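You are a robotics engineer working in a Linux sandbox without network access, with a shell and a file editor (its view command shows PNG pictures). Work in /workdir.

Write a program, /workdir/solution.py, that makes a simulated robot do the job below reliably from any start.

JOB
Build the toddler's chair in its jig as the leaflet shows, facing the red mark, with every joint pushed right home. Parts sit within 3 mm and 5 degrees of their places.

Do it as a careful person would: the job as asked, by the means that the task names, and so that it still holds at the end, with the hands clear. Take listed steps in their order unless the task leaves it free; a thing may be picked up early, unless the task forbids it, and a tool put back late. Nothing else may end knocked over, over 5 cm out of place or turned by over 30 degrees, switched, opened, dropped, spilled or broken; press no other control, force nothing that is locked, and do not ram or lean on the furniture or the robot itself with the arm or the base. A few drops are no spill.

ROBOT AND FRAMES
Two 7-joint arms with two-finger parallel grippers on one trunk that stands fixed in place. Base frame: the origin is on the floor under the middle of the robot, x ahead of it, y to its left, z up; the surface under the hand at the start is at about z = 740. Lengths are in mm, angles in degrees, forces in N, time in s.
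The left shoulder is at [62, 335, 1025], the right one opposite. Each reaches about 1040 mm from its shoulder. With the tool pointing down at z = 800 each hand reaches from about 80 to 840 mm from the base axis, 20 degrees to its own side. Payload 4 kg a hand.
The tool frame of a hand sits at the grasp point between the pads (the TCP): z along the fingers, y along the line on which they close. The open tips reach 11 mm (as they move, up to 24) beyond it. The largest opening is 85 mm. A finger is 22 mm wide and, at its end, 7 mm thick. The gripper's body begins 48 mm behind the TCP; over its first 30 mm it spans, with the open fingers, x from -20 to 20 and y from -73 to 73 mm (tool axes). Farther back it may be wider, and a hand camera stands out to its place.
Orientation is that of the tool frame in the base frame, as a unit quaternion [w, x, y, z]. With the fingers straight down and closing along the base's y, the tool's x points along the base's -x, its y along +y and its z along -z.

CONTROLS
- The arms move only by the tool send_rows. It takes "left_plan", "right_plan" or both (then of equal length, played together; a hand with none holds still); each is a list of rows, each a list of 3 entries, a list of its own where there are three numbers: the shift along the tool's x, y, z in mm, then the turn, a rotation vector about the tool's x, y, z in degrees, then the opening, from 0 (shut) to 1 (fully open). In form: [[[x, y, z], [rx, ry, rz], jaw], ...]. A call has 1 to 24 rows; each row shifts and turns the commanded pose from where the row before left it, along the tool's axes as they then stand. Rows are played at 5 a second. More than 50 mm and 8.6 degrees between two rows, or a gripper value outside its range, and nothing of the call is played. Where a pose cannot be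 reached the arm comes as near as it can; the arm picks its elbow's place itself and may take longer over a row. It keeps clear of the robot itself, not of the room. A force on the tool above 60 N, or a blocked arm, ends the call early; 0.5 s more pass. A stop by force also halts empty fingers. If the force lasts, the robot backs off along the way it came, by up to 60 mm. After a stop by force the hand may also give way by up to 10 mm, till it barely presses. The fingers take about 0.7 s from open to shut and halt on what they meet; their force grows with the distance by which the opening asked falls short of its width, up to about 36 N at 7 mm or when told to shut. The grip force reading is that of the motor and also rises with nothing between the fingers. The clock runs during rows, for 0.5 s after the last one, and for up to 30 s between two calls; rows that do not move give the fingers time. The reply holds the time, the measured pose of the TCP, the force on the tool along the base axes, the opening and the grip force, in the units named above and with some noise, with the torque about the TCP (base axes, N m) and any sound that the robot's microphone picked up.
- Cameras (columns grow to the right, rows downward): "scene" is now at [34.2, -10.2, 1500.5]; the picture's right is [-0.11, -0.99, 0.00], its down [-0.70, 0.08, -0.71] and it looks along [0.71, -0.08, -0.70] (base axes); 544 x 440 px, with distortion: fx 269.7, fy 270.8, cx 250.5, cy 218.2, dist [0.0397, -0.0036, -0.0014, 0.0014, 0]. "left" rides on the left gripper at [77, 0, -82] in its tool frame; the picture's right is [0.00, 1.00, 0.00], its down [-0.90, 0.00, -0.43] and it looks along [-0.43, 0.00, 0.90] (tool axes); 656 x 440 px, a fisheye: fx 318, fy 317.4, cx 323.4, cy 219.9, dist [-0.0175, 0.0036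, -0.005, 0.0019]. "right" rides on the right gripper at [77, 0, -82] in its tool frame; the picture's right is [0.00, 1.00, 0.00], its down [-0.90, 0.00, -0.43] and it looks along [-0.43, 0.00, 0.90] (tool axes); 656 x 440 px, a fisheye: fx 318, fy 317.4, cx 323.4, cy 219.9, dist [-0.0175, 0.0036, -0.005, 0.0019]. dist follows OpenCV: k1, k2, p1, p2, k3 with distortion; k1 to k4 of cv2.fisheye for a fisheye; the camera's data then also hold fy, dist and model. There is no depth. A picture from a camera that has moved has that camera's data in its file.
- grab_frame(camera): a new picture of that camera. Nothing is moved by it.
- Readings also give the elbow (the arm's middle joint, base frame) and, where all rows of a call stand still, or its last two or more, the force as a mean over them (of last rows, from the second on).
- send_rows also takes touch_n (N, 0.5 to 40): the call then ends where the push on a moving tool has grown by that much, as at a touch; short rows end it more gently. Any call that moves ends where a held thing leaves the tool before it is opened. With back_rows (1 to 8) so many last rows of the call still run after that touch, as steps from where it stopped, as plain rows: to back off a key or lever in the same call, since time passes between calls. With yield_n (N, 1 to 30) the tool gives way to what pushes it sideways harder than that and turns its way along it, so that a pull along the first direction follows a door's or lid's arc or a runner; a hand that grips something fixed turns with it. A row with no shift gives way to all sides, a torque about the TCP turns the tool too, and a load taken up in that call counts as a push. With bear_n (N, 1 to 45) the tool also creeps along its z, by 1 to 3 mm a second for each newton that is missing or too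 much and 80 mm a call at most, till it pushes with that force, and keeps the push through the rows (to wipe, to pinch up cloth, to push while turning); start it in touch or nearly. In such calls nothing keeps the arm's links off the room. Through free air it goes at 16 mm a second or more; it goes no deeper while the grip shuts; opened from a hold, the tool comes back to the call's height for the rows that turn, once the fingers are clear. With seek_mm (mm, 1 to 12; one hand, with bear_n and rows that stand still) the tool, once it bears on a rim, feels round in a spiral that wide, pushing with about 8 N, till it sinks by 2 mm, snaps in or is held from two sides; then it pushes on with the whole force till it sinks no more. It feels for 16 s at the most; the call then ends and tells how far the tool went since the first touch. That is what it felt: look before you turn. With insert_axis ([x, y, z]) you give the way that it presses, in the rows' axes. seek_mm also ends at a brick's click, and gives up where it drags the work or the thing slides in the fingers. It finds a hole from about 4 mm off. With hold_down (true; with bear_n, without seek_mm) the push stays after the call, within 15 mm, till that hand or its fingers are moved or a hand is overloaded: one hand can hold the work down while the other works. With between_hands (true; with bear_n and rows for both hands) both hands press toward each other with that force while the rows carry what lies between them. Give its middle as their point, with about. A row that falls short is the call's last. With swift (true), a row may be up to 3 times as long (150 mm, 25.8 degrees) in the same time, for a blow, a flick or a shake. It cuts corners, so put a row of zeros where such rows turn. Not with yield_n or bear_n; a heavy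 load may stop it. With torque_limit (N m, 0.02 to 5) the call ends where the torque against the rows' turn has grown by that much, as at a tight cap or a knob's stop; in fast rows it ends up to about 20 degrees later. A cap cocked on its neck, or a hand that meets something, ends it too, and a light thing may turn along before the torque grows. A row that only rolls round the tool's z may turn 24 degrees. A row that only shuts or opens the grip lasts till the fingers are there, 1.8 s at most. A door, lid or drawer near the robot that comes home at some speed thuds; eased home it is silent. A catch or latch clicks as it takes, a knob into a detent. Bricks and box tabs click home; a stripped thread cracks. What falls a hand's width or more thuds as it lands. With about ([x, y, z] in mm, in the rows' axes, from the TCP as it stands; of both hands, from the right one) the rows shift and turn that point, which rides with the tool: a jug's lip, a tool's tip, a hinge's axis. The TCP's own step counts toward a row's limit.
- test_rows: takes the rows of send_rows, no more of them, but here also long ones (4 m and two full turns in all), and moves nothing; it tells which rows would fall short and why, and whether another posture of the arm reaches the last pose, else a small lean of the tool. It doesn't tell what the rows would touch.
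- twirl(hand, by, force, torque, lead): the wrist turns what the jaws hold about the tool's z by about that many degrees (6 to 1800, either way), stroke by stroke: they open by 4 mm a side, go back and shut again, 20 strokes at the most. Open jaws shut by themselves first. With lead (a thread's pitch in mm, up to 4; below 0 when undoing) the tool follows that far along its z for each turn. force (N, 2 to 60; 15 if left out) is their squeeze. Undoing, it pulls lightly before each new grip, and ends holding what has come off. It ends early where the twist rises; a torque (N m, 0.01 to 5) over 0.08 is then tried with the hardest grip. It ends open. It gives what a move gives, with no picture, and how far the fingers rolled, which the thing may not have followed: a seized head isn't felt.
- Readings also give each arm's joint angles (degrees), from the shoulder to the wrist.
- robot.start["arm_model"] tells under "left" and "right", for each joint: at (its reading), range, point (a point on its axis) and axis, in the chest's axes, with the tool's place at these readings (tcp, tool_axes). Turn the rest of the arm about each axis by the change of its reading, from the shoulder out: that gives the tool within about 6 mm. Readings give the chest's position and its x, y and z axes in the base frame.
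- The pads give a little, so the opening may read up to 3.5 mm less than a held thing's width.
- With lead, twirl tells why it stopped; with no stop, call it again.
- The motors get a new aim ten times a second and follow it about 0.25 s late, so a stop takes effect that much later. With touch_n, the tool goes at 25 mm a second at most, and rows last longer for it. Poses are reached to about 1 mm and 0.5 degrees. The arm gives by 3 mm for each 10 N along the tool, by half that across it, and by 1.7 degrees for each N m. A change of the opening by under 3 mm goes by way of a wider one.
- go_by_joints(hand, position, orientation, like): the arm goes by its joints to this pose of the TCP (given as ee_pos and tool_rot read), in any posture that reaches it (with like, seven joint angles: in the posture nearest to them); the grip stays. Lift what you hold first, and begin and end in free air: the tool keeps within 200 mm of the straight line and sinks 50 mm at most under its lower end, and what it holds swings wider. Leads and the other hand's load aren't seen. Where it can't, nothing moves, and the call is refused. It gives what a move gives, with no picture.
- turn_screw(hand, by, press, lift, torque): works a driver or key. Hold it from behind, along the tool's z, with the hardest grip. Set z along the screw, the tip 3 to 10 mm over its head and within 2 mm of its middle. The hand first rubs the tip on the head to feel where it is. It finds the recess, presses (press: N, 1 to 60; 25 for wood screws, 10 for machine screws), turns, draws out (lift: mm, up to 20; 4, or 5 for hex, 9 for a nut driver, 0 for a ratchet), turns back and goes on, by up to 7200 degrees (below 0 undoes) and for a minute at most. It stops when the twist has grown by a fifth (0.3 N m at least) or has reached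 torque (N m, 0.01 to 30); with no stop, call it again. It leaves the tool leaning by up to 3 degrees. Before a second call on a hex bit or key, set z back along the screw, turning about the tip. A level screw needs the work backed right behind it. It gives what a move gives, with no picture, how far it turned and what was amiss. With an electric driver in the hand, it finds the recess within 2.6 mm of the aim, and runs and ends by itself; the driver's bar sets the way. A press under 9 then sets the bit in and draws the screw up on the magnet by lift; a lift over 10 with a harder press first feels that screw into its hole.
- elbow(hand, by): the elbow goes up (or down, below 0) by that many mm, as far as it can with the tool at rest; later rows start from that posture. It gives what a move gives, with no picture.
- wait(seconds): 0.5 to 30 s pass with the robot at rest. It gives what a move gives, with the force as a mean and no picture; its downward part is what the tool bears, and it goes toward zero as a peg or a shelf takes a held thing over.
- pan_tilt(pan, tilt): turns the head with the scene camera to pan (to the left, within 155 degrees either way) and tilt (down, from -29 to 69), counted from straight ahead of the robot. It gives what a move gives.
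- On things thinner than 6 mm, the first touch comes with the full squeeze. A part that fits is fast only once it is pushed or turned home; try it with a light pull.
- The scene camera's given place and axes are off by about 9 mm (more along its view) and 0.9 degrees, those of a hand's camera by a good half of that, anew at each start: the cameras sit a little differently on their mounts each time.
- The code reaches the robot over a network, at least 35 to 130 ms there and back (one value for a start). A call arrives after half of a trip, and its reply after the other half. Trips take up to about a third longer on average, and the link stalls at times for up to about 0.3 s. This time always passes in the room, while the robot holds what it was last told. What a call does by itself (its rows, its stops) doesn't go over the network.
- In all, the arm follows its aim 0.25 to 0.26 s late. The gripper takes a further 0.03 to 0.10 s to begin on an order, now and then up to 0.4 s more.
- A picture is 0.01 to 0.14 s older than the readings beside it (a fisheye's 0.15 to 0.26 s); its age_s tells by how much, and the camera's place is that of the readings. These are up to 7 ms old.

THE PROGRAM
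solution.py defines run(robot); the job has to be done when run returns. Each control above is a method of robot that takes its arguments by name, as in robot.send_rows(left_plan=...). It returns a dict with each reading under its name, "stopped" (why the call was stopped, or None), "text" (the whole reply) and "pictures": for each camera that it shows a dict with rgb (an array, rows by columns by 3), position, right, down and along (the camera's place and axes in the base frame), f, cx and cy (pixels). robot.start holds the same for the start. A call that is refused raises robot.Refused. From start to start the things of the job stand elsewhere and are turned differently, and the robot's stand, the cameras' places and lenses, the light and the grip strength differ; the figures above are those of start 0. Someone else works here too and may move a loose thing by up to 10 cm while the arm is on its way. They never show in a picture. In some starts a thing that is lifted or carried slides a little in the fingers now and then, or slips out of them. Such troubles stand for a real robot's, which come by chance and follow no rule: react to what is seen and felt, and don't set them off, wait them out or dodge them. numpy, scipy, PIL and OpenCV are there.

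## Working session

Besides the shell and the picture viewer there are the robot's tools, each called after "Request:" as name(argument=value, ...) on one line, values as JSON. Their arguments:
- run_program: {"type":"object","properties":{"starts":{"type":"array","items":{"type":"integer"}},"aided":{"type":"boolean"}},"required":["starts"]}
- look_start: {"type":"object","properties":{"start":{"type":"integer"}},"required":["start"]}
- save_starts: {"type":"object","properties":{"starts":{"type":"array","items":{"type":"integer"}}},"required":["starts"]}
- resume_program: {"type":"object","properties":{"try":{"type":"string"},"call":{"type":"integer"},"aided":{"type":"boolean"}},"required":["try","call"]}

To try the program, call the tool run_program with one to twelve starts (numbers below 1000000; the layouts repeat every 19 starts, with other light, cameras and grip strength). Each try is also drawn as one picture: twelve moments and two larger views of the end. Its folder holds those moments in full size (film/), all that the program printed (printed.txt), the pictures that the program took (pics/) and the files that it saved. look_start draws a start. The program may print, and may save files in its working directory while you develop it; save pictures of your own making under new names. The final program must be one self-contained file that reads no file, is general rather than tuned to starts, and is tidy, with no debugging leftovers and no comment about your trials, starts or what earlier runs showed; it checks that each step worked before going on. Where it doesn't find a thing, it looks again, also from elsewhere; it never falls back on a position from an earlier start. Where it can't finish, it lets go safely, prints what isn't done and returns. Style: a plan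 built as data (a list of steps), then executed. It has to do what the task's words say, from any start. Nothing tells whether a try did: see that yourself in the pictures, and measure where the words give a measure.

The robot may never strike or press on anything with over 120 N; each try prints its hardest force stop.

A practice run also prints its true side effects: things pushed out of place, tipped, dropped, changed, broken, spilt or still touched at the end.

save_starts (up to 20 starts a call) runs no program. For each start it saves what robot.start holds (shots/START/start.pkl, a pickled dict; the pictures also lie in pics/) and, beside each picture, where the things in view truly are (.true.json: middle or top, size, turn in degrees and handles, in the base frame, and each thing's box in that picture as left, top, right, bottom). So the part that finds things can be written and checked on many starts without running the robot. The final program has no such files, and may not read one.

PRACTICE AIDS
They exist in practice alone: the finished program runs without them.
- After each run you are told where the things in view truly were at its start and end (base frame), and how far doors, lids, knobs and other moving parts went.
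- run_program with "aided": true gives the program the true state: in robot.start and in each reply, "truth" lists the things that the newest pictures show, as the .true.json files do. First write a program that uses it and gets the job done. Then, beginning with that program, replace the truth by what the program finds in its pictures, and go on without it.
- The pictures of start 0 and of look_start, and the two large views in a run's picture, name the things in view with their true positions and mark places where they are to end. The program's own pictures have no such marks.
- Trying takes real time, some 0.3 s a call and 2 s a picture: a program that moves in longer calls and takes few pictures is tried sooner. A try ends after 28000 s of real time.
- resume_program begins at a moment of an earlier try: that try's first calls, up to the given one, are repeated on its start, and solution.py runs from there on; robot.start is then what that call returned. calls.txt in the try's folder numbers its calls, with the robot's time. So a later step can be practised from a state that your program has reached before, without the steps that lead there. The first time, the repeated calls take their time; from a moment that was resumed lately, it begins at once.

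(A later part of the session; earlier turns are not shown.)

```bash
cd /workdir; cat src/a_geometry.py src/b_parts.py
```

```text
"""Builds the toddler's chair in its jig, step by step as the leaflet shows.

The hand cameras are first calibrated on the jig. Every part is then found by fitting its shape
to the pictures, picked up, measured again in the fingers, set in, pushed home and checked.
A part that has been moved or has fallen is looked for, and gripped anew in whatever way it lies.
The steps are listed in PLAN, at the end of the file, and run() works through them.

Lengths are in mm, angles in degrees, and a pose is a 4 x 4 matrix in the base frame.
"""
import collections
import contextlib
import functools
import itertools
from dataclasses import dataclass, replace

import cv2
import numpy as np
from scipy.optimize import least_squares
from scipy.spatial import ConvexHull
from scipy.spatial.transform import Rotation

# ---------------------------------------------------------------------------- poses and shapes

UP = np.array([0.0, 0.0, 1.0])
norm = np.linalg.norm


def shift(x=0.0, y=0.0, z=0.0):
    pose = np.eye(4)
    pose[:3, 3] = x, y, z
    return pose


def turn(x=0.0, y=0.0, z=0.0):
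    """A turn by the rotation vector (x, y, z)."""
    pose = np.eye(4)
    pose[:3, :3] = cv2.Rodrigues(np.radians([float(x), float(y), float(z)]))[0]
    return pose


def nudge(six):
    """A shift by the first three numbers and a turn by the last three."""
    return shift(*six[:3]) @ turn(*six[3:])


def inverse(pose):
    back = np.eye(4)
    back[:3, :3] = pose[:3, :3].T
    back[:3, 3] = -pose[:3, 3] @ pose[:3, :3]
    return back


def apply(pose, points):
    """Points given in the frame of a pose, in the frame in which that pose is given."""
    return np.asarray(points, float) @ pose[:3, :3].T + pose[:3, 3]


def turn_of(pose):
    """The rotation vector of a pose."""
    return np.degrees(Rotation.from_matrix(pose[:3, :3]).as_rotvec())


def offset_of(pose, place):
    """How far a pose is from a place, in mm and in degrees."""
    return norm(pose[:3, 3] - place[:3, 3]), norm(turn_of(inverse(place) @ pose))


def lean_of(pose):
    """The angle between a pose's z and the vertical."""
    return np.degrees(np.arccos(np.clip(pose[2, 2], -1, 1)))


def heading_of(direction):
    return np.degrees(np.arctan2(direction[1], direction[0]))


def levelled(pose, z):
    """An upright pose at height z with the place and heading of the given one."""
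    return shift(*pose[:2, 3], z) @ turn(z=heading_of(pose[:3, 0]))


def unit(vectors):
    return vectors / (norm(vectors, axis=-1, keepdims=True) + 1e-12)


def by_cost(options):
    """Tuples in the order of their first entries, the least first."""
    return sorted(options, key=lambda option: option[0])


def box(x, y, z):
    """Corners of a box; each span is (low, high) or a half width."""
    spans = [(-span, span) if np.isscalar(span) else span for span in (x, y, z)]
    return np.array(list(itertools.product(*spans)), float)


def prism(outline, low, high):
    """Corners of an outline in x, y drawn out along z."""
    return np.array([(x, y, z) for x, y in outline for z in (low, high)], float)


def plank(outline, half):
    """Corners of an outline in x, z drawn out along y."""
    return np.array([(x, y, z) for x, z in outline for y in (-half, half)], float)


def both_ends(piece):
    """A piece and its mirror image along x."""
    return [piece, piece * [-1, 1, 1]]


class Shape:
    """A solid made of convex pieces, with points sampled along its edges and over its faces."""

    def __init__(self, pieces, spacing=2.5, rounding=1.2):
        self.pieces, self.rounding = pieces, rounding
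        self.corners = np.vstack(pieces)
        self.low, self.high = self.corners.min(0), self.corners.max(0)
        self.middle = (self.low + self.high) / 2
        self.radius = norm(self.high - self.low) / 2
        hulls = [ConvexHull(piece) for piece in pieces]
        faces = [np.unique(hull.equations.round(6), axis=0) for hull in hulls]
        most = max(map(len, faces))
        self.planes = np.array([np.resize(face, (most, 4)) for face in faces], np.float32)
        self._sample_edges(hulls, spacing)
        self._sample_faces(hulls)

    def _heights(self, points):
        """Height of the points over every face, as [piece, face, point]."""
        points = np.asarray(points, np.float32).reshape(-1, 3)
        return self.planes[..., :3] @ points.T + self.planes[..., 3:]

    def distance(self, points):
        """A lower bound of the distance to the solid, negative inside it."""
        return self._heights(points).max(1).min(0).reshape(np.shape(points)[:-1])

    def hides(self, eye, points):
        """Whether the solid lies between the eye and each point."""
        start, end = self._heights(eye) + 0.05, self._heights(points) + 0.05
        cross = start / (start - end + 1e-9)
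        enter = np.where(start > 0, np.where(end > 0, 2, cross), 0).max(1)
        leave = np.where(end > 0, cross, 1).min(1)
        return (enter < np.minimum(leave, 1)).any(0)

    def _sample_edges(self, hulls, spacing):
        points, along = [], []
        for hull in hulls:
            for one, neighbours in enumerate(hull.neighbors):
                for other in neighbours[neighbours > one]:
                    if hull.equations[one, :3] @ hull.equations[other, :3] < 0.995:
                        a, b = hull.points[np.intersect1d(*hull.simplices[[one, other]])]
                        count = int(round(norm(b - a) / spacing))
                        points += [a + (b - a) * (i + 0.5) / count for i in range(count)]
                        along += [unit(b - a)] * count
        _, distinct = np.unique(np.round(points, 1), axis=0, return_index=True)
        points, along = np.array(points)[distinct], np.array(along)[distinct]
        # The share of a small ring round an edge that is solid gives the angle between its faces.
        across = unit(np.cross(along, [0.31, 0.53, 0.79]))
        angles = np.linspace(0, 2 * np.pi, 48, endpoint=False)[:, None, None]
        ring = np.cos(angles) * across + np.sin(angles) * np.cross(along, across)
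        solid = self.distance(points + 0.3 * ring) < 1e-3
        share = solid.mean(0)
        real = (abs(share - 0.5) > 0.035) & (share < 0.9)
        self.edge_points, self.edge_along = points[real], along[real]
        self.edge_out = -unit((ring * solid[..., None]).sum(0))[real]
        self.edge_angle = 360 * share[real]

    def _sample_faces(self, hulls, count=700):
        chance = np.random.default_rng(0)
        corners = np.vstack([hull.points[hull.simplices] for hull in hulls])
        out = np.vstack([hull.equations[:, :3] for hull in hulls])
        area = norm(np.cross(corners[:, 1] - corners[:, 0], corners[:, 2] - corners[:, 0]), axis=1)
        which = chance.choice(len(area), count, p=area / area.sum())
        points = (chance.dirichlet([1, 1, 1], count)[..., None] * corners[which]).sum(1)
        self.skin = points[self.distance(points + 0.2 * out[which]) > 0.1]
        self.core = points - 2 * out[which]


@dataclass(eq=False)
class Body:
    """A shape at a place."""
    kind: str
    shape: Shape
    pose: np.ndarray

    @property
    def middle(self):
        return apply(self.pose, self.shape.middle)

    def at(self, pose):
        return Body(self.kind, self.shape, pose)

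    def distance(self, points):
        return self.shape.distance(apply(inverse(self.pose), points))

    def overlaps(self, other):
        """Whether a good share of either body lies within the other."""
        if norm(self.middle - other.middle) > self.shape.radius + other.shape.radius:
            return False
        return any((a.distance(apply(b.pose, b.shape.core)) < 0).mean() > 0.05
                   for a, b in ((self, other), (other, self)))

    def hides(self, eye, points):
        off_ray = norm(np.cross(unit(points - eye), self.middle - eye), axis=1)
        hidden = off_ray < self.shape.radius
        if hidden.any():
            back = inverse(self.pose)
            hidden[hidden] = self.shape.hides(apply(back, eye), apply(back, points[hidden]))
        return hidden


def pieces_of(bodies):
    """The corners of all the bodies' convex pieces."""
    return [apply(body.pose, piece) for body in bodies for piece in body.shape.pieces]


def joined(bodies):
    """Several bodies as one, shaped in the base frame."""
    return Body(bodies[0].kind, Shape(pieces_of(bodies)), np.eye(4))


# ---------------------------------------------------------------------------- the kit

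TABLE_Z = 740.0
PLATE, SOCKET = 18.0, 14.0
HALF_PITCH = 95.0
PIN_AT = HALF_PITCH / 3
LEG_HEIGHT, RAIL_HEIGHT, BOARD_HEIGHT, PEG_HEIGHT, SLAT_HEIGHT = 130.0, 34.0, 16.0, 54.0, 38.7
STAND_HEIGHT = 52.0
TENON, GROOVE_FOOT, POST_SHOULDER, POST_HEIGHT = 46.0, 64.0, 181.0, 197.0
RAIL_FOOT, SEAT = LEG_HEIGHT - RAIL_HEIGHT, LEG_HEIGHT + BOARD_HEIGHT


def pin(low, high, foot=0.0):
    """A square pin with a tapered top, and a tapered foot of the given length."""
    return np.vstack([box(6, 6, (low + foot, high - 4)), box(4, 4, (low, high))])


def frame(outer, inner, z):
    """The four sides of a square ring."""
    return (both_ends(box((inner, outer), outer, z))
            + [box(inner, (inner, outer), z), box(inner, (-outer, -inner), z)])


def leg_pieces():
    """Dovetail slots open toward +x and +y round a square mortise."""
    floor = LEG_HEIGHT - RAIL_HEIGHT
    outlines = [[(-19, -19), (19, -19), (19, -7), (-19, -7)],
                [(9.4, -7), (19, -7), (19, -4.7)],
                [(9.4, 7), (19, 4.7), (19, 19), (9.4, 19)],
                [(6.7, -7), (9.4, -7), (9.4, 9.4), (6.7, 9.4)],
                [(7, 7), (19, 7), (19, 19), (7, 19)]]
    outlines += [[(y, x) for x, y in outline] for outline in outlines[:4]]
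    return [box(19, 19, (0, floor))] + [prism(outline, floor, LEG_HEIGHT) for outline in outlines]


def rail_pieces():
    tail = np.vstack([prism([(75.6, -3.9), (75.6, 3.9), (85, -6.2), (85, 6.2)], 4, RAIL_HEIGHT - 4),
                      prism([(75.6, -2), (75.6, 2), (83, -3.8), (83, 3.8)], 0, RAIL_HEIGHT)])
    return [box(75.6, 9, (0, RAIL_HEIGHT))] + both_ends(tail)


def board_pieces():
    z = (0, BOARD_HEIGHT)
    hole = (HALF_PITCH - 7, HALF_PITCH + 7)
    return ([box(120, (7, 28), z), box(120, (-28, -7), z), box(hole[0], 8, z)]
            + both_ends(box((hole[1], 120), 8, z)))


def post_pieces():
    """The groove opens toward +x."""
    z = (TENON, POST_SHOULDER)
    return [pin(0, TENON + 5, foot=3), pin(POST_SHOULDER, POST_HEIGHT),
            box((-14, 6), 14, z), box(14, (4.6, 14), z), box(14, (-14, -4.6), z),
            box(14, 14, (TENON, GROOVE_FOOT))]


def slat_pieces():
    low, high = SLAT_HEIGHT / 2 - 12, SLAT_HEIGHT / 2 + 12
    end = plank([(51, low), (72, 0), (85.5, 0), (88, 2.5), (88, SLAT_HEIGHT - 2.5),
                 (85.5, SLAT_HEIGHT), (72, SLAT_HEIGHT), (51, high)], 4)
    return [box(51, 4, (low, high))] + both_ends(end)


def top_rail_pieces():
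    crown = [(0, 52), (29, 50.5), (54, 47), (86.5, 32), (86.5, 0)]
    end = [(86.5, 0), (119.5, 0), (119.5, 26.5), (117.9, 30.4), (114, 32), (86.5, 32)]
    return [plank(crown + [(-x, z) for x, z in crown], 12)] + both_ends(plank(end, 12))


def rack_pieces():
    """Two walls with three slots each, on a base."""
    teeth = [box((71, 87), y, (8, 24)) for y in ((-62, -48.5), (-39.5, -4.5), (4.5, 39.5), (48.5, 62))]
    return [box(87, 62, (0, 8))] + [piece for tooth in teeth for piece in both_ends(tooth)]


def jig_pieces():
    """The red mark lies toward -x."""
    socket = frame(31.6, 19.6, (PLATE, PLATE + SOCKET))
    corners = box(HALF_PITCH, HALF_PITCH, 0)[::2]
    return [box(134.6, 134.6, (0, PLATE))] + [side + corner for corner in corners for side in socket]


SHAPES = {
    "leg": Shape(leg_pieces()),
    "plain rail": Shape(rail_pieces()),
    "pinned rail": Shape(rail_pieces() + both_ends(pin(RAIL_HEIGHT, 50) + [PIN_AT, 0, 0])),
    "board": Shape(board_pieces()),
    "peg": Shape([pin(0, PEG_HEIGHT, foot=3)], 1.5, rounding=2.5),
    "post": Shape(post_pieces()),
    "slat": Shape(slat_pieces()),
    "top rail": Shape(top_rail_pieces(), rounding=1.5),
    "jig": Shape(jig_pieces(), 5, rounding=0),
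    "stand": Shape([box(122, 27.5, (0, STAND_HEIGHT))], 5),
    "rack": Shape(rack_pieces(), 4),
    "leaflet": Shape([apply(shift(z=1.4) @ turn(y=25), box((0, 2), 210, (0, 297)))], 6),
    "wall": Shape([box(1000, (-200, 0), (0, 2000))], 500),
}

SQUARE = ("leg", "post", "peg")

# The kit as it is laid out: each kind, its number, and the height of its foot over the table.
KIT = [("stand", 1, 0), ("post", 2, 6), ("leg", 4, 0), ("slat", 3, 8), ("pinned rail", 2, 0),
       ("plain rail", 2, 0), ("top rail", 1, 0), ("board", 4, 0), ("peg", 2, 26), ("leaflet", 1, 0)]

# The heights over its foot at which an upright thing's outline shows best from above.
OUTLINE_LEVELS = {"stand": [52], "post": [181, 140], "leg": [130], "slat": [30], "pinned rail": [34],
                  "plain rail": [34], "top rail": [32], "board": [16], "peg": [52], "leaflet": [4]}

# The middle lines of the mouths of a slot and of a groove, and whether they always look dark.
MOUTHS = {"leg": [((19.3, 0, 102), (19.3, 0, 126), True), ((11, 0, 130.3), (17, 0, 130.3), False)],
          "post": [((14.3, 0, 72), (14.3, 0, 172), True)]}


def part(kind, pose):
    return Body(kind, SHAPES[kind], pose)
```

```bash
cd /workdir; cat src/c_vision.py
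```

```text
# ---------------------------------------------------------------------------- seeing

CAMERA = shift(77, 0, -82) @ turn(y=-25.47)
MOUNT_SPREAD = [6, 6, 12, 1, 1, 1]


def finger_reach(opening):
    """How far the finger tips stand beyond the TCP."""
    return float(np.interp(opening, [0, 25, 50, 70, 85], [24.3, 24.0, 21.0, 16.5, 11.0]))


def finger_pieces(opening):
    """Pad, knuckle and linkage of both fingers, and the palm, in the tool frame."""
    half, tip = opening / 2, finger_reach(opening)
    elbow_y, elbow_z = (np.interp(opening, [0, 85], ends) for ends in ([64, 73], [-68, -92]))
    linkage = np.vstack([box(17, (half + 3, half + 32), (tip - 52, tip - 45)),
                         box(20, (5, 20), (-85, -70)), box(17, (20, elbow_y), (elbow_z - 5, elbow_z + 5))])
    side = [box(11, (half, half + 7), (tip - 38, tip)),
            box(8, (half + 6, half + 14), (tip - 38, tip - 6)),
            box(14, (half + 1, half + 18), (tip - 50, tip - 38)), linkage]
    return side + [piece * [1, -1, 1] for piece in side] + [box(20, 25, (-100, -49))]


@functools.cache
def finger_shape(opening, spacing=6):
    return Shape(finger_pieces(opening), spacing)


def sample(image, pixels):
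    """The image read between its pixels; zero outside."""
    flat = np.asarray(pixels, np.float32).reshape(-1, 2)
    padded = np.resize(flat, (-(-len(flat) // 512) or 1, 512, 2))
    values = cv2.remap(image, padded, None, cv2.INTER_LINEAR)
    return values.reshape(-1, *image.shape[2:])[:len(flat)].reshape(*pixels.shape[:-1], *image.shape[2:])


def edge_field(tone):
    """Edge strength from 0 to 1, times the cosine and sine of twice the edge's direction."""
    gx, gy = (cv2.Scharr(tone, -1, *order, scale=1 / 32) for order in ((1, 0), (0, 1)))
    xx, yy, xy = (gx * gx).sum(2), (gy * gy).sum(2), (gx * gy).sum(2)
    return np.dstack([xx - yy, 2 * xy]) / (xx + yy + 0.05 ** 2)[..., None]


def on_edges(field, pixels, normal):
    """How well pixels with these normals lie on the edges of an edge field, from -1 to 1."""
    edges, nx, ny = sample(field, pixels), normal[..., 0], normal[..., 1]
    return edges[..., 0] * (nx * nx - ny * ny) + edges[..., 1] * 2 * nx * ny


class Mount:
    """The error of a hand camera's given place, as a shift and turn in its own axes."""

    def __init__(self):
        self.error = np.zeros(6)


class View:
    """One picture of a hand's fisheye camera."""

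    def __init__(self, picture, mount, tool, opening):
        self.mount, self.tool = mount, tool
        self.blockers = [Body("fingers", finger_shape(round(opening)), tool)]
        self.given = tool @ CAMERA
        axes = np.transpose([picture["right"], picture["down"], picture["along"]])
        self.given[:3, :3] = Rotation.from_matrix(axes).as_matrix()
        self.focal = np.array([picture["f"], picture["fy"]])
        self.centre = np.array([picture["cx"], picture["cy"]])
        self.lens = np.r_[picture["dist"][::-1], 1.0]
        self.rgb = picture["rgb"]
        self.size = np.array(self.rgb.shape[1::-1])
        red, green, blue = cv2.split(np.log(cv2.GaussianBlur(self.rgb.astype(np.float32), (0, 0), 0.7) + 60))
        self.tone = np.dstack([0.45 * red + 0.85 * green + 0.2 * blue, red - blue, 1.5 * (red - green)])

    @property
    def pose(self):
        return self.given @ nudge(self.mount.error)

    @property
    def eye(self):
        return self.pose[:3, 3]

    def project(self, points):
        seen = apply(inverse(self.pose), points)
        off_axis = np.hypot(seen[..., 0], seen[..., 1]) + 1e-9
        angle = np.minimum(np.arctan2(off_axis, seen[..., 2]), 1.5)
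        scale = angle * np.polyval(self.lens, angle * angle) / off_axis
        return seen[..., :2] * scale[..., None] * self.focal + self.centre

    def rays(self, pixels):
        seen = (pixels - self.centre) / self.focal
        angle = radius = norm(seen, axis=-1, keepdims=True)
        for _ in range(3):
            angle = radius / np.polyval(self.lens, angle * angle)
        return np.concatenate([unit(seen) * np.sin(angle), np.cos(angle)], -1) @ self.pose[:3, :3].T

    def draw(self, points, along):
        """Pixels of points on edges that run as along says, and the edges' normals there."""
        pixels = self.project(points)
        return pixels, unit(self.project(points + 0.5 * along) - pixels)[..., ::-1] * [1, -1]

    def within(self, pixels, margin=4):
        return (((pixels > margin) & (pixels < self.size - 1 - margin)).all(-1)
                & (norm(pixels - self.centre, axis=-1) < self.size[0] / 2 - margin))

    def sees(self, points, bodies=()):
        """Which points are in the picture and hidden neither by the hands nor by the bodies."""
        seen, eye = self.within(self.project(points)), self.eye
        for body in [*bodies, *self.blockers]:
            if seen.any():
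                seen[seen] = ~body.hides(eye, points[seen])
        return seen

    def clear(self):
        """One where the picture shows the room, zero on the fingers and beyond the lens."""
        clear = np.float32(self.within(np.stack(np.meshgrid(*map(np.arange, self.size)), -1)))
        for piece in pieces_of(self.blockers):
            pixels = self.project((piece[:, None] + piece).reshape(-1, 3) / 2)
            if self.within(pixels, -40).any():
                cv2.fillConvexPoly(clear, cv2.convexHull(pixels.astype(np.int32)), 0)
        return cv2.erode(clear, np.ones((9, 9)))

    def tint(self):
        """Red over green and red over blue, as logarithms, beyond the grey of the table."""
        rgb = cv2.GaussianBlur(self.rgb.astype(np.float32), (0, 0), 0.8) + 8
        tint = np.log(rgb[..., :1] / rgb[..., 1:])
        lit = tint[(self.clear > 0) & (abs(rgb.mean(2) - 140) < 95)]
        grey = np.median(lit[lit[:, 1] <= np.median(lit[:, 1])], axis=0)
        return cv2.split(tint - np.minimum(grey, np.float32([0.22, 0.45])))

    def wood(self):
        """From zero to one, how much each pixel has the colour of the chair's parts."""
        over_green, over_blue = self.tint()
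        return np.clip((over_green + over_blue / 2 - 0.25) / 0.35, 0, 1)

    def red(self):
        over_green, over_blue = self.tint()
        return np.clip((over_green - 0.6 * over_blue - 0.1) / 0.15, 0, 1)


@functools.lru_cache(16)
def blurred_edges(view, blur):
    return cv2.GaussianBlur(edge_field(view.tone), (0, 0), blur)


class Outline:
    """The edges of a body that one view should show."""

    def __init__(self, view, body, others=()):
        shape, axes = body.shape, body.pose[:3, :3]
        points = apply(body.pose, shape.edge_points)
        rays = unit(points - view.eye) @ axes
        sideways = np.cross(rays, shape.edge_along)
        grazing, half_sine = (unit(sideways) * shape.edge_out).sum(1), np.sin(np.radians(shape.edge_angle / 2))
        contour = (shape.edge_angle < 180) & (abs(grazing) > half_sine)
        use = (contour | (abs(shape.edge_angle - 180) > 60)) & (norm(sideways, axis=1) > 0.25)
        use[use] = view.sees(points[use], [body, *others])
        self.view, self.pose, self.contour = view, body.pose, contour[use]
        # Outer edges are rounded, so they show a little inside the shape.
        outward = np.where(contour[:, None], unit(sideways) * np.sign(grazing)[:, None], shape.edge_out)
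        inset = (shape.edge_angle < 180)[:, None] * (outward - shape.edge_out / np.maximum(half_sine, 0.5)[:, None])
        self.points, self.along = (shape.edge_points + shape.rounding * inset)[use], shape.edge_along[use]
        # Foreshortened and distant edges count for less, and so do mere creases.
        pixels_per_mm = view.focal[0] / norm(points - view.eye, axis=1)
        self.weight = (np.minimum(norm(sideways, axis=1) * pixels_per_mm, 2.0) * np.where(contour, 1.0, 0.5))[use]
        # Edges right before the lens are matched in coarser steps than pixels.
        self.stride = np.maximum(pixels_per_mm[use, None] / 3, 1.0)

    def drawn(self, poses):
        """Pixels of the edge points and the normals there, for one pose or a stack of them."""
        axes, place = np.swapaxes(poses[..., :3, :3], -1, -2), poses[..., None, :3, 3]
        return self.view.draw(self.points @ axes + place, self.along @ axes)

    def support(self, poses, blur):
        return on_edges(blurred_edges(self.view, blur), *self.drawn(poses))

    def match(self, pose, reach):
        """Finds the picture's edge beside each edge point, within reach pixels."""
        pixels, normal = self.drawn(pose)
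        step, self.normal = normal * self.stride, normal / self.stride
        offsets = np.arange(-reach - 1, reach + 1.01, 0.5)
        line = pixels[:, None] + offsets[:, None] * step[:, None]
        tangent = step[:, None, ::-1] * [1, -1]
        profile = sum(sample(self.view.tone, line + k * tangent) for k in (-1.5, 0, 1.5)) / 3
        slope = norm(profile[:, 2:] - profile[:, :-2], axis=2)
        before, here, after, offsets = slope[:, :-2], slope[:, 1:-1], slope[:, 2:], offsets[2:-2]
        peaks = (here >= before) & (here > after) & self.view.within(line[:, 2:-2], 2)
        merit = peaks * here / (here + 0.15) * np.exp(-(offsets / reach) ** 2)
        best = np.arange(len(pixels)), merit.argmax(1)
        before, here, after = before[best], here[best], after[best]
        between = np.clip(0.25 * (after - before) / (2 * here - before - after + 1e-9), -0.5, 0.5)
        self.found = pixels + (offsets[best[1]] + between)[:, None] * step
        self.trust = peaks[best] * here ** 2 / (here ** 2 + 0.05 ** 2)

    def misses(self, pose):
        return ((self.view.project(apply(pose, self.points)) - self.found) * self.normal).sum(1)


def fit(body, views, spread, others=(), reaches=(5, 3, 2, 2), about=None, mounts=()):
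    """The body moved so that its edges lie on those of the views.

    spread is how far it may be expected to shift and turn in the frame about (by default the base
    axes at its middle). The errors of the given camera mounts are fitted along with it.
    """
    about = shift(*body.middle) if about is None else about
    spread = np.r_[spread, np.tile(MOUNT_SPREAD, len(mounts))] + 1e-4
    state = np.concatenate([np.zeros(6)] + [mount.error for mount in mounts])

    def adopt(values):
        for i, mount in enumerate(mounts, 1):
            mount.error = values[6 * i:6 * i + 6].copy()
        return about @ nudge(values[:6]) @ inverse(about) @ body.pose

    def misses(values):
        pose = adopt(values)
        return np.concatenate([outline.misses(pose) for outline in outlines])

    for i, reach in enumerate(reaches):
        pose = adopt(state)
        if i % 2 == 0:
            outlines = outlines_of(body.at(pose), views, others)
        if not outlines:
            break
        for outline in outlines:
            outline.match(pose, reach)
        weight = np.concatenate([outline.weight * outline.trust for outline in outlines]) / 2
        miss = misses(state)
        slopes = np.transpose([(misses(state + 0.01 * step) - miss) / 0.01 for step in np.eye(len(state))])
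        change = np.zeros(len(state))
        for scale in (0.5 * reach, 0.35 * reach, 0.25 * reach):
            weighted = slopes.T * weight / (1 + ((miss + slopes @ change) / scale) ** 2)
            change = -np.linalg.solve(weighted @ slopes + np.diag(spread ** -2),
                                      weighted @ miss + state / spread ** 2)
        state = state + change
    return body.at(adopt(state))


def outlines_of(body, views, others=()):
    outlines = [Outline(view, body, others) for view in views]
    return [outline for outline in outlines if len(outline.points) > 5]


def agreement(body, views, others=()):
    """The share of the body's visible edges that the views confirm, and how much edge that is."""
    hits = total = 0.0
    for outline in outlines_of(body, views, others):
        outline.match(body.pose, 2)
        close = np.exp(-(outline.misses(body.pose) / 1.2) ** 2)
        hits += (outline.weight * outline.trust * close).sum()
        total += outline.weight.sum()
    return hits / (total + 5), total


def evidence(body, views, others=(), chance=0.35):
    """Above zero where the views confirm more of the body's edges than chance would."""
    share, amount = agreement(body, views, others)
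    return (share - chance) * amount


def shade(body, views, others):
    """Counts the sights of a leg's slots or a post's groove, less the sights of plain wood where they should be."""
    merit, yaws = 0.0, (0, 90) if body.kind == "leg" else (0,)
    for (start, end, dark), yaw, view in itertools.product(MOUTHS.get(body.kind, ()), yaws, views):
        rows = np.linspace(start, end, 9)[:, None] + np.outer([-10.5, -2.5, 0, 2.5, 10.5], [0, 1, 0])
        rows = apply(body.pose @ turn(z=yaw), rows)
        rows = rows[view.sees(rows.reshape(-1, 3), [body, *others]).reshape(-1, 5).all(1)]
        if len(rows) > 2:
            pixels, normal = view.draw(rows, unit(rows[-1, 0] - rows[0, 0]))
            tone = sample(view.tone, pixels)[..., 0]
            size = min(abs((pixels[0, 4] - pixels[0, 0]) @ normal[0, 2]), 1.5 * norm(pixels[-1, 2] - pixels[0, 2]))
            dip = np.median(tone[:, ::4].min(1) - tone[:, 1:4].min(1))
            merit += np.clip(dip / 0.15 - 1, -dark, 1) * np.clip(size / 4 - 0.75, 0, 1)
    return merit


def lengthwise(body, views, others, reach):
    """The body, or the body moved along its length if the views show its ends clearly better there."""
    merits = {}
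    for coarse in 15 * np.arange(-(reach // 15), reach // 15 + 1):
        offsets = coarse + np.arange(-7.5, 7.5, 0.75)
        poses = np.array([body.pose @ shift(offset) for offset in offsets])
        outlines = outlines_of(body.at(body.pose @ shift(coarse)), views, others)
        ends = [(outline.support(poses, 1.1) - 0.2) @ (outline.weight * (1 - outline.along[:, 0] ** 2))
                for outline in outlines]
        merits.update(zip(offsets, sum(ends) + 15 * (abs(offsets) < 4)))
    best = max(merits, key=merits.get)
    if abs(best) < 4 or body.kind in SQUARE:
        return body
    note('LENGTHWISE', body.kind, best, merits[best], merits[0.0])
    return fit(body.at(body.pose @ shift(best)), views, [1] * 6, others)


def settle(body, views, spread, others=(), about=None, tries=250):
    """A random search within spread for the pose with most edge support, as a start for fit."""
    chance = np.random.default_rng(1)
    about = shift(*body.middle) if about is None else about
    best = np.zeros((1, 6))
    start = inverse(about) @ body.pose
    for blur, share in ((3.0, 1.0), (2.0, 0.4), (1.1, 0.15)):
        outlines = outlines_of(body.at(about @ nudge(best[0]) @ start), views, others)
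        if not outlines:
            break
        trials = np.resize(best, (tries, 6)) + chance.uniform(-share, share, (tries, 6)) * spread
        trials = np.vstack([best, trials])
        poses = np.tile(np.eye(4), (len(trials), 1, 1))
        poses[:, :3, :3] = Rotation.from_rotvec(np.radians(trials[:, 3:])).as_matrix()
        poses[:, :3, 3] = trials[:, :3]
        merit = sum(outline.support(about @ poses @ start, blur) @ outline.weight for outline in outlines)
        best = trials[np.argsort(-merit)[:8]]
    return body.at(about @ nudge(best[0]) @ start)
```

```bash
cd /workdir; cat src/d_search.py
```

```text
# ---------------------------------------------------------------------------- finding things

class TopView:
    """Level slices through a patch of the room, put together from several views."""
    CELL = 2.0

    def __init__(self, views, centre, half_size):
        self.views, self.slices = views, {}
        self.grid = self.cells(*half_size) + centre

    def cells(self, half_x, half_y):
        x, y = (self.CELL * np.arange(-(half // self.CELL), half // self.CELL + 1) for half in (half_x, half_y))
        return np.stack(np.meshgrid(x, y), -1)

    def slice_at(self, z):
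        """The edges and the wood colour that the views agree on at height z."""
        z = round(z)
        if z not in self.slices:
            points = np.dstack([self.grid, np.full(self.grid.shape[:2], z)])
            total, weights = 0.0, 0.0
            for view in self.views:
                pixels = view.project(points)
                steep = np.clip(unit(view.eye - points)[..., 2] - 0.35, 0, 1)
                weight = (sample(view.clear, pixels) * steep)[..., None]
                total += weight * np.dstack([edge_field(sample(view.tone, pixels)), sample(view.wood, pixels)])
                weights += weight
            mean = (total / (weights + 0.1)).astype(np.float32)
            mean[..., 2] **= 2
            self.slices[z] = cv2.split(mean)
        return self.slices[z]

    def search(self, body, levels, count):
        """A body that is given resting at x = y = 0, at its likeliest places."""
        colour = {"jig": 0.0, "leaflet": 0.0, "stand": 0.3}.get(body.kind, 1.0)
        period = 360 if lean_of(body.pose) > 45 else 90 if body.kind in SQUARE + ("jig", "leaflet") else 180
        span = norm(apply(body.pose, body.shape.corners)[:, :2], axis=1).max()
        cells = self.cells(span + 10, span + 10)
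        sections = [np.clip(0.5 - body.distance(np.dstack([cells, np.full(cells.shape[:2], z - 2.5)])) / 3, 0, 1)
                    for z in levels]
        best, best_yaw = np.full(self.grid.shape[:2], -9.0), np.zeros(self.grid.shape[:2])
        for yaw in np.linspace(-period / 2, period / 2, int(np.radians(period) * span / 5) + 3, endpoint=False):
            warp = cv2.getRotationMatrix2D((len(cells) // 2,) * 2, -yaw, 1)
            merit = 0.0
            for z, section in zip(levels, sections):
                inside = cv2.warpAffine(section, warp, section.shape)
                rim = cv2.dilate(inside, np.ones((7, 7))) - inside
                edges = edge_field(np.dstack([0.15 * inside] * 2))
                kernels = [*cv2.split(edges / norm(edges, axis=2).sum()),
                           colour * (inside / inside.sum() - 0.5 * rim / rim.sum())]
                merit += sum(cv2.filter2D(layer, -1, kernel, borderType=cv2.BORDER_CONSTANT)
                             for layer, kernel in zip(self.slice_at(z), kernels)) / len(levels)
            best_yaw[merit > best] = yaw
            best = np.maximum(best, merit)
        peaks = np.argwhere(best == cv2.dilate(best, np.ones((13, 13))))
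        peaks = sorted(map(tuple, peaks), key=lambda cell: -best[cell])[:count]
        return [body.at(shift(*self.grid[cell]) @ turn(z=best_yaw[cell]) @ body.pose) for cell in peaks]


def mean_colour(points, views, layer, bodies=()):
    """The mean of a colour layer of the views over those of the points that they see."""
    values = [sample(getattr(view, layer), view.project(points))[view.sees(points, bodies)] for view in views]
    values = np.concatenate(values)
    return values.sum() / (len(values) + 1)


def facing_the_mark(jig, views):
    """The jig turned so that its -x side has the red mark, and how red that side is."""
    mark = np.array([(x, y, PLATE + 1) for x in (-128, -118, -108) for y in range(-45, 46, 5)])
    turned = [jig.at(jig.pose @ turn(z=yaw)) for yaw in (0, 90, 180, 270)]
    redness = [mean_colour(apply(body.pose, mark), views, "red") for body in turned]
    return turned[int(np.argmax(redness))], max(redness)


def find_jig(views):
    """The jig as the best single view shows it, or None."""
    found, best = None, 0.3
    for view in views:
        sought = part("jig", shift(z=TABLE_Z))
        levels = [TABLE_Z + PLATE + SOCKET]
        for jig in TopView([view], (620, 0), (360, 560)).search(sought, levels, 2):
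            jig = fit(jig, [view], [10, 10, 10, 1, 1, 5])
            jig, redness = facing_the_mark(jig, [view])
            merit, amount = agreement(jig, [view])
            if redness > 0.1 and merit * amount / (amount + 100) > best:
                found, best = jig.at(levelled(jig.pose, TABLE_Z)), merit * amount / (amount + 100)
    return found


def calibrate(jig, views):
    """Sets the errors of the cameras' mounts so that all views agree on the jig, and returns it."""
    mounts = list(dict.fromkeys(view.mount for view in views))
    spread = np.r_[20, 20, 1, 5, np.tile(MOUNT_SPREAD, len(mounts))]

    def adopt(values):
        for mount, error in zip(mounts, values[4:].reshape(-1, 6)):
            mount.error = error.copy()
        return jig.pose @ shift(*values[:3]) @ turn(z=values[3])

    def misses(values):
        pose = adopt(values)
        off = [(view.project(apply(pose, points)) - pixels).ravel() for view, points, pixels in marks]
        return np.concatenate(off + [values / spread])

    for reach in (18, 8):
        marks = []
        for view in views:
            seen = settle(jig, [view], [reach, reach, 1.5 * reach, 0, 0, 2], tries=600)
            seen = fit(seen, [view], [10, 10, 10, 1, 1, 3])
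            points = Outline(view, seen).points[::10]
            marks.append((view, points, view.project(apply(seen.pose, points))))
        start = np.concatenate([np.zeros(4)] + [mount.error for mount in mounts])
        jig = jig.at(adopt(least_squares(misses, start, loss="soft_l1", x_scale=spread).x))
    return fit(jig, views, [5, 5, 1, 0, 0, 2], reaches=(4, 3, 2, 2), mounts=mounts)


def lookalikes(body):
    """The body and those that rest as it does and differ from it only in slots, grooves or pins."""
    options = [body]
    if body.kind in MOUTHS:
        options += [body.at(body.pose @ turn(z=yaw)) for yaw in (90, 180, 270)]
    if body.kind == "leg":
        options += [leg.at(leg.pose @ shift(z=LEG_HEIGHT) @ turn(y=180)) for leg in options]
    if body.kind in ("plain rail", "pinned rail"):
        options.append(part("plain rail" if body.kind == "pinned rail" else "pinned rail", body.pose))
        if lean_of(body.pose) > 45:
            options.append(part("pinned rail", body.pose @ shift(z=RAIL_HEIGHT) @ turn(y=180)))
    return options


def likeness(body, views, others):
    """The edges of a post's groove are easily taken for its outline, so they count for little."""
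    return shade(body, views, others) + evidence(body, views, others) / (150 if body.kind == "post" else 25)


def identify(body, views, others, margin=0.0):
    """The body, or a lookalike of it that the views bear out better by that margin."""
    options = lookalikes(body)
    if len(options) == 1:
        return body
    return max(options, key=lambda option: likeness(option, views, others) + margin * (option is body))


def in_doubt(body, views, others):
    """Whether the views leave it open which way round a leg or a post lies."""
    merits = sorted(likeness(option, views, others) for option in lookalikes(body) if body.kind in MOUTHS)
    return bool(merits) and merits[-1] - merits[-2] < (0.8 if body.kind == "post" else 1.2)


def find_kit(views, jig):
    """The parts of the kit and their holders, as far as the views show them."""
    top = TopView(views, (jig.middle[0] + 130, jig.middle[1]), (370, 600))
    found = []
    for kind, count, foot in KIT:
        sought, levels = part(kind, shift(z=TABLE_Z + foot)), OUTLINE_LEVELS[kind]
        stands = [body for body in found if body.kind == "stand" and kind in ("post", "peg")]
        rivals = [body for body in [jig, *found] if body not in stands]
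        options = []
        for body in top.search(sought, TABLE_Z + foot + np.array(levels), count + 16):
            held = all(stand.distance(body.pose[:3, 3] + 10 * UP) < -8 for stand in stands)
            if len(options) < count + 4 and held and not any(map(body.overlaps, rivals)):
                body = identify(fit(body, views, [4, 4, 0, 0, 0, 4], found), views, found)
                body = fit(body, views, [2, 2, 0, 0, 0, 2], found, (2, 2))
                options.append((evidence(body, views, found), body))
        chosen = []
        for merit, body in sorted(options, key=lambda option: -option[0]):
            if len(chosen) < count and merit > 10 and body.kind == kind and not any(map(body.overlaps, chosen)):
                chosen.append(body)
        found += chosen
    slats = [body for body in found if body.kind == "slat"]
    if slats:
        rack = part("rack", levelled(slats[0].pose, TABLE_Z))
        rack.pose[:2, 3] = np.mean([slat.middle[:2] for slat in slats], 0)
        found.append(rack)
    return found


def find_wall(views, jig):
    """The wall along the table's right edge, which is the strongest long line on that side."""
    top = TopView(views, (jig.middle[0] + 150, jig.middle[1] - 600), (320, 300))
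    lines = -top.slice_at(TABLE_Z)[0].mean(1)
    edge = top.grid[lines > 0.75 * lines.max(), 0, 1].max()
    return part("wall", shift(jig.middle[0], edge - 8))


def resting(kind, attitude, z):
    """A part in that attitude on a surface at height z, with its middle over x = y = 0."""
    pose = attitude @ shift(*-SHAPES[kind].middle)
    return part(kind, shift(z=z - apply(pose, SHAPES[kind].corners)[:, 2].min()) @ pose)


def dropped(body, others, most):
    """The body let down by so much at the most, till it rests on the table or on one of the others."""
    points = apply(body.pose, probes_of(body.shape))
    least, most, fall = min(gap_to(points, others, 1), 0) - 0.2, min(most, points[:, 2].min() - TABLE_Z), 0.0
    while fall < most and gap_to(points - (fall + 0.5) * UP, others, 1) > least:
        fall += 0.5
    return body.at(shift(z=-min(fall, most)) @ body.pose)


def at_rest(body, views, others):
    """The body set on what bears it; flat on one side if it leans on nothing or the views allow that."""
    sides = np.vstack([body.pose[:3, :3].T, -body.pose[:3, :3].T])
    tilt = Rotation.align_vectors([UP], [sides[sides[:, 2].argmax()]])[0].as_rotvec(degrees=True)
    flat = dropped(body.at(shift(*body.middle) @ turn(*tilt) @ shift(*-body.middle) @ body.pose), others, 6)
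    flat = fit(flat, views, [3, 3, 0, 0, 0, 3], others)
    alone = gap_to(apply(body.pose, probes_of(body.shape)), others, 8) > 6
    loss = agreement(body, views, others)[0] - agreement(flat, views, others)[0]
    return flat if norm(tilt) < 25 and loss < 0.06 + 0.14 * alone else dropped(body, others, 4)


def strokes_in(view, mask):
    """The rays to both ends of the longest straight edges that a view shows within a mask."""
    layers = [cv2.normalize(layer, None, 0, 255, cv2.NORM_MINMAX, cv2.CV_8U) for layer in cv2.split(view.tone)[:2]]
    found = [cv2.createLineSegmentDetector().detect(layer)[0] for layer in layers]
    ends = np.vstack([np.zeros((1, 1, 4))] + [lines for lines in found if lines is not None]).reshape(-1, 2, 2)
    within = sample(mask, np.linspace(ends[:, 0], ends[:, 1], 9)).mean(0)
    length = norm(ends[:, 1] - ends[:, 0], axis=1) * (within - 0.3)
    return view.rays(ends[np.argsort(-length)[:min(80, (length > 6).sum())]])


class Clues:
    """The edges in several views that no known body explains."""

    def __init__(self, views, known):
        self.views, self.known, self.fields, self.strokes = views, known, {}, {}
        for view in views:
            fresh = view.clear * (cv2.dilate(view.wood, np.ones((7, 7))) > 0.5)
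            for outline in (Outline(view, body, known) for body in known if body.kind != "wall"):
                pixels, normal = outline.drawn(outline.pose)
                ends = pixels[:, None] + normal[:, None, ::-1] * [[2, -2], [-2, 2]]
                cv2.polylines(fresh, np.round(ends).astype(np.int32), False, 0.1, 3)
            self.fields[view] = cv2.GaussianBlur(edge_field(view.tone) * fresh[..., None], (0, 0), 1.5)
            self.strokes[view] = strokes_in(view, fresh)

    def support(self, views, points, along):
        return np.array([on_edges(self.fields[view], *view.draw(points, along)) for view in views])

    def crossings(self, one, other):
        """The ends of the lines in space that a stroke in one view and a stroke in the other could both show."""
        rays, others = self.strokes[one], self.strokes[other]
        planes, own = (unit(np.cross(ends[:, 0], ends[:, 1])) for ends in (others, rays))
        depth = planes @ (other.eye - one.eye) / (rays @ planes.T + 1e-9)
        ends = one.eye + np.moveaxis(depth, 2, 0)[..., None] * rays
        off_middle = norm(unit(ends.mean(2) - other.eye) - unit(others.mean(1))[:, None], axis=2)
        overlap = off_middle < 0.7 * norm(others[:, :1] - others[:, 1:], axis=2)
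        in_reach = ((ends > [250, -720, TABLE_Z - 3]) & (ends < [1100, 720, TABLE_Z + 320])).all((2, 3))
        length = norm(ends[:, :, 1] - ends[:, :, 0], axis=2)
        return ends[overlap & in_reach & (length < 260) & (abs(planes @ own.T) < 0.99)]

    def lines(self, count):
        """The middles and directions of the best borne out straight edges in space."""
        pairs = itertools.permutations(self.views, 2)
        ends = np.vstack([np.zeros((0, 2, 3))] + [self.crossings(*pair) for pair in pairs])
        ends = ends[ends[:, :, 2].mean(1) > TABLE_Z + 4]
        points, along = np.linspace(ends[:, 0], ends[:, 1], 7, axis=1), unit(ends[:, 1:] - ends[:, :1])
        support = np.sort(self.support(self.views, points, along).mean(2), axis=0)[-4:]
        merit = support[:-1].sum(0) * norm(ends[:, 1] - ends[:, 0], axis=1) ** 0.3
        chosen = []
        for i in np.argsort(-merit)[:40 * count]:
            middle = points[i, 3]
            new = all(norm(middle - other) > 40 or norm(np.cross(middle - other, way)) > 6 for other, way in chosen)
            if len(chosen) < count and new and gap_to(points[i, 3:4], self.known, 5) > 3:
                chosen.append((middle, along[i, 0]))
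        return chosen

    def guesses(self, kind, count, tries=900):
        """Places for a part in any attitude, each with one of its long edges on such a line; the best first."""
        shape, chance, axis = SHAPES[kind], np.random.default_rng(3), UP if kind in SQUARE else np.eye(3)[0]
        anchors = shape.edge_points[(abs(shape.edge_along @ axis) > 0.99) & (shape.edge_angle < 110)]
        sharp = np.flatnonzero(shape.edge_angle < 140)
        marks, found = chance.choice(sharp, 70), []
        for middle, way in self.lines(3 * count):
            onto = Rotation.concatenate([Rotation.align_vectors([sign * way], [axis])[0] for sign in (1, -1)])
            rolls = Rotation.from_rotvec(np.outer(chance.uniform(0, 2 * np.pi, tries), way))
            axes = (rolls * onto[np.arange(tries) % 2]).inv().as_matrix()
            places = middle - chance.choice(anchors, tries)[:, None] @ axes
            views = sorted((view for view in self.views if view.sees(middle[None], self.known)[0]),
                           key=lambda view: norm(view.eye - middle))[:5]
            support = self.support(views, shape.edge_points[marks] @ axes + places, shape.edge_along[marks] @ axes)
            if len(views) > 1:
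                merits = support.mean(2).sum(0) / (len(views) + 1)
                pose = shift(*places[merits.argmax(), 0])
                pose[:3, :3] = axes[merits.argmax()].T
                found.append((merits.max(), part(kind, pose)))
        return [body for _, body in sorted(found, key=lambda guess: -guess[0])[:count]]


def refit(body, views, others, scope=1.0):
    """The body fitted from a rough guess, free to shift and turn in every way."""
    spread = scope * np.array([5, 5, 6, 6, 6, 20] if body.kind in SQUARE else [6, 6, 6, 20, 6, 4])
    body = settle(body, views, spread, others, body.pose @ shift(*body.shape.middle), int(600 * scope ** 3))
    return fit(body, views, [4] * 6, others)


def track_down(body, views, known):
    """The part near a rough guess, and the evidence that a wooden part of that kind is there."""
    seen = fit(identify(refit(body, views, known), views, known), views, [2] * 6, known, (2, 2))
    wooden = mean_colour(apply(seen.pose, seen.shape.skin), views, "wood", known) > 0.3
    if wooden and seen.kind == body.kind and not any(map(seen.overlaps, known)):
        return seen, evidence(seen, views, known, 0.45)
    return body, -np.inf


def find_stray(lost, views, known):
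    """A part that may stand, lie or lean anywhere; None if the views do not show it."""
    options = [track_down(lost, views, known)]
    if options[0][1] < 30 or agreement(options[0][0], views, known)[0] < 0.63:
        options += [track_down(guess, views, known) for guess in Clues(views, known).guesses(lost.kind, 8 + len(views))]
        options.sort(key=lambda option: -option[1])
        options += [track_down(body, views, known) for body, _ in options[:3]]
    found, merit = max(options, key=lambda option: option[1])
    if merit < 25 or agreement(found, views, known)[0] < 0.56:
        return None
    return at_rest(lengthwise(found, views, known, 100), views, known)
```

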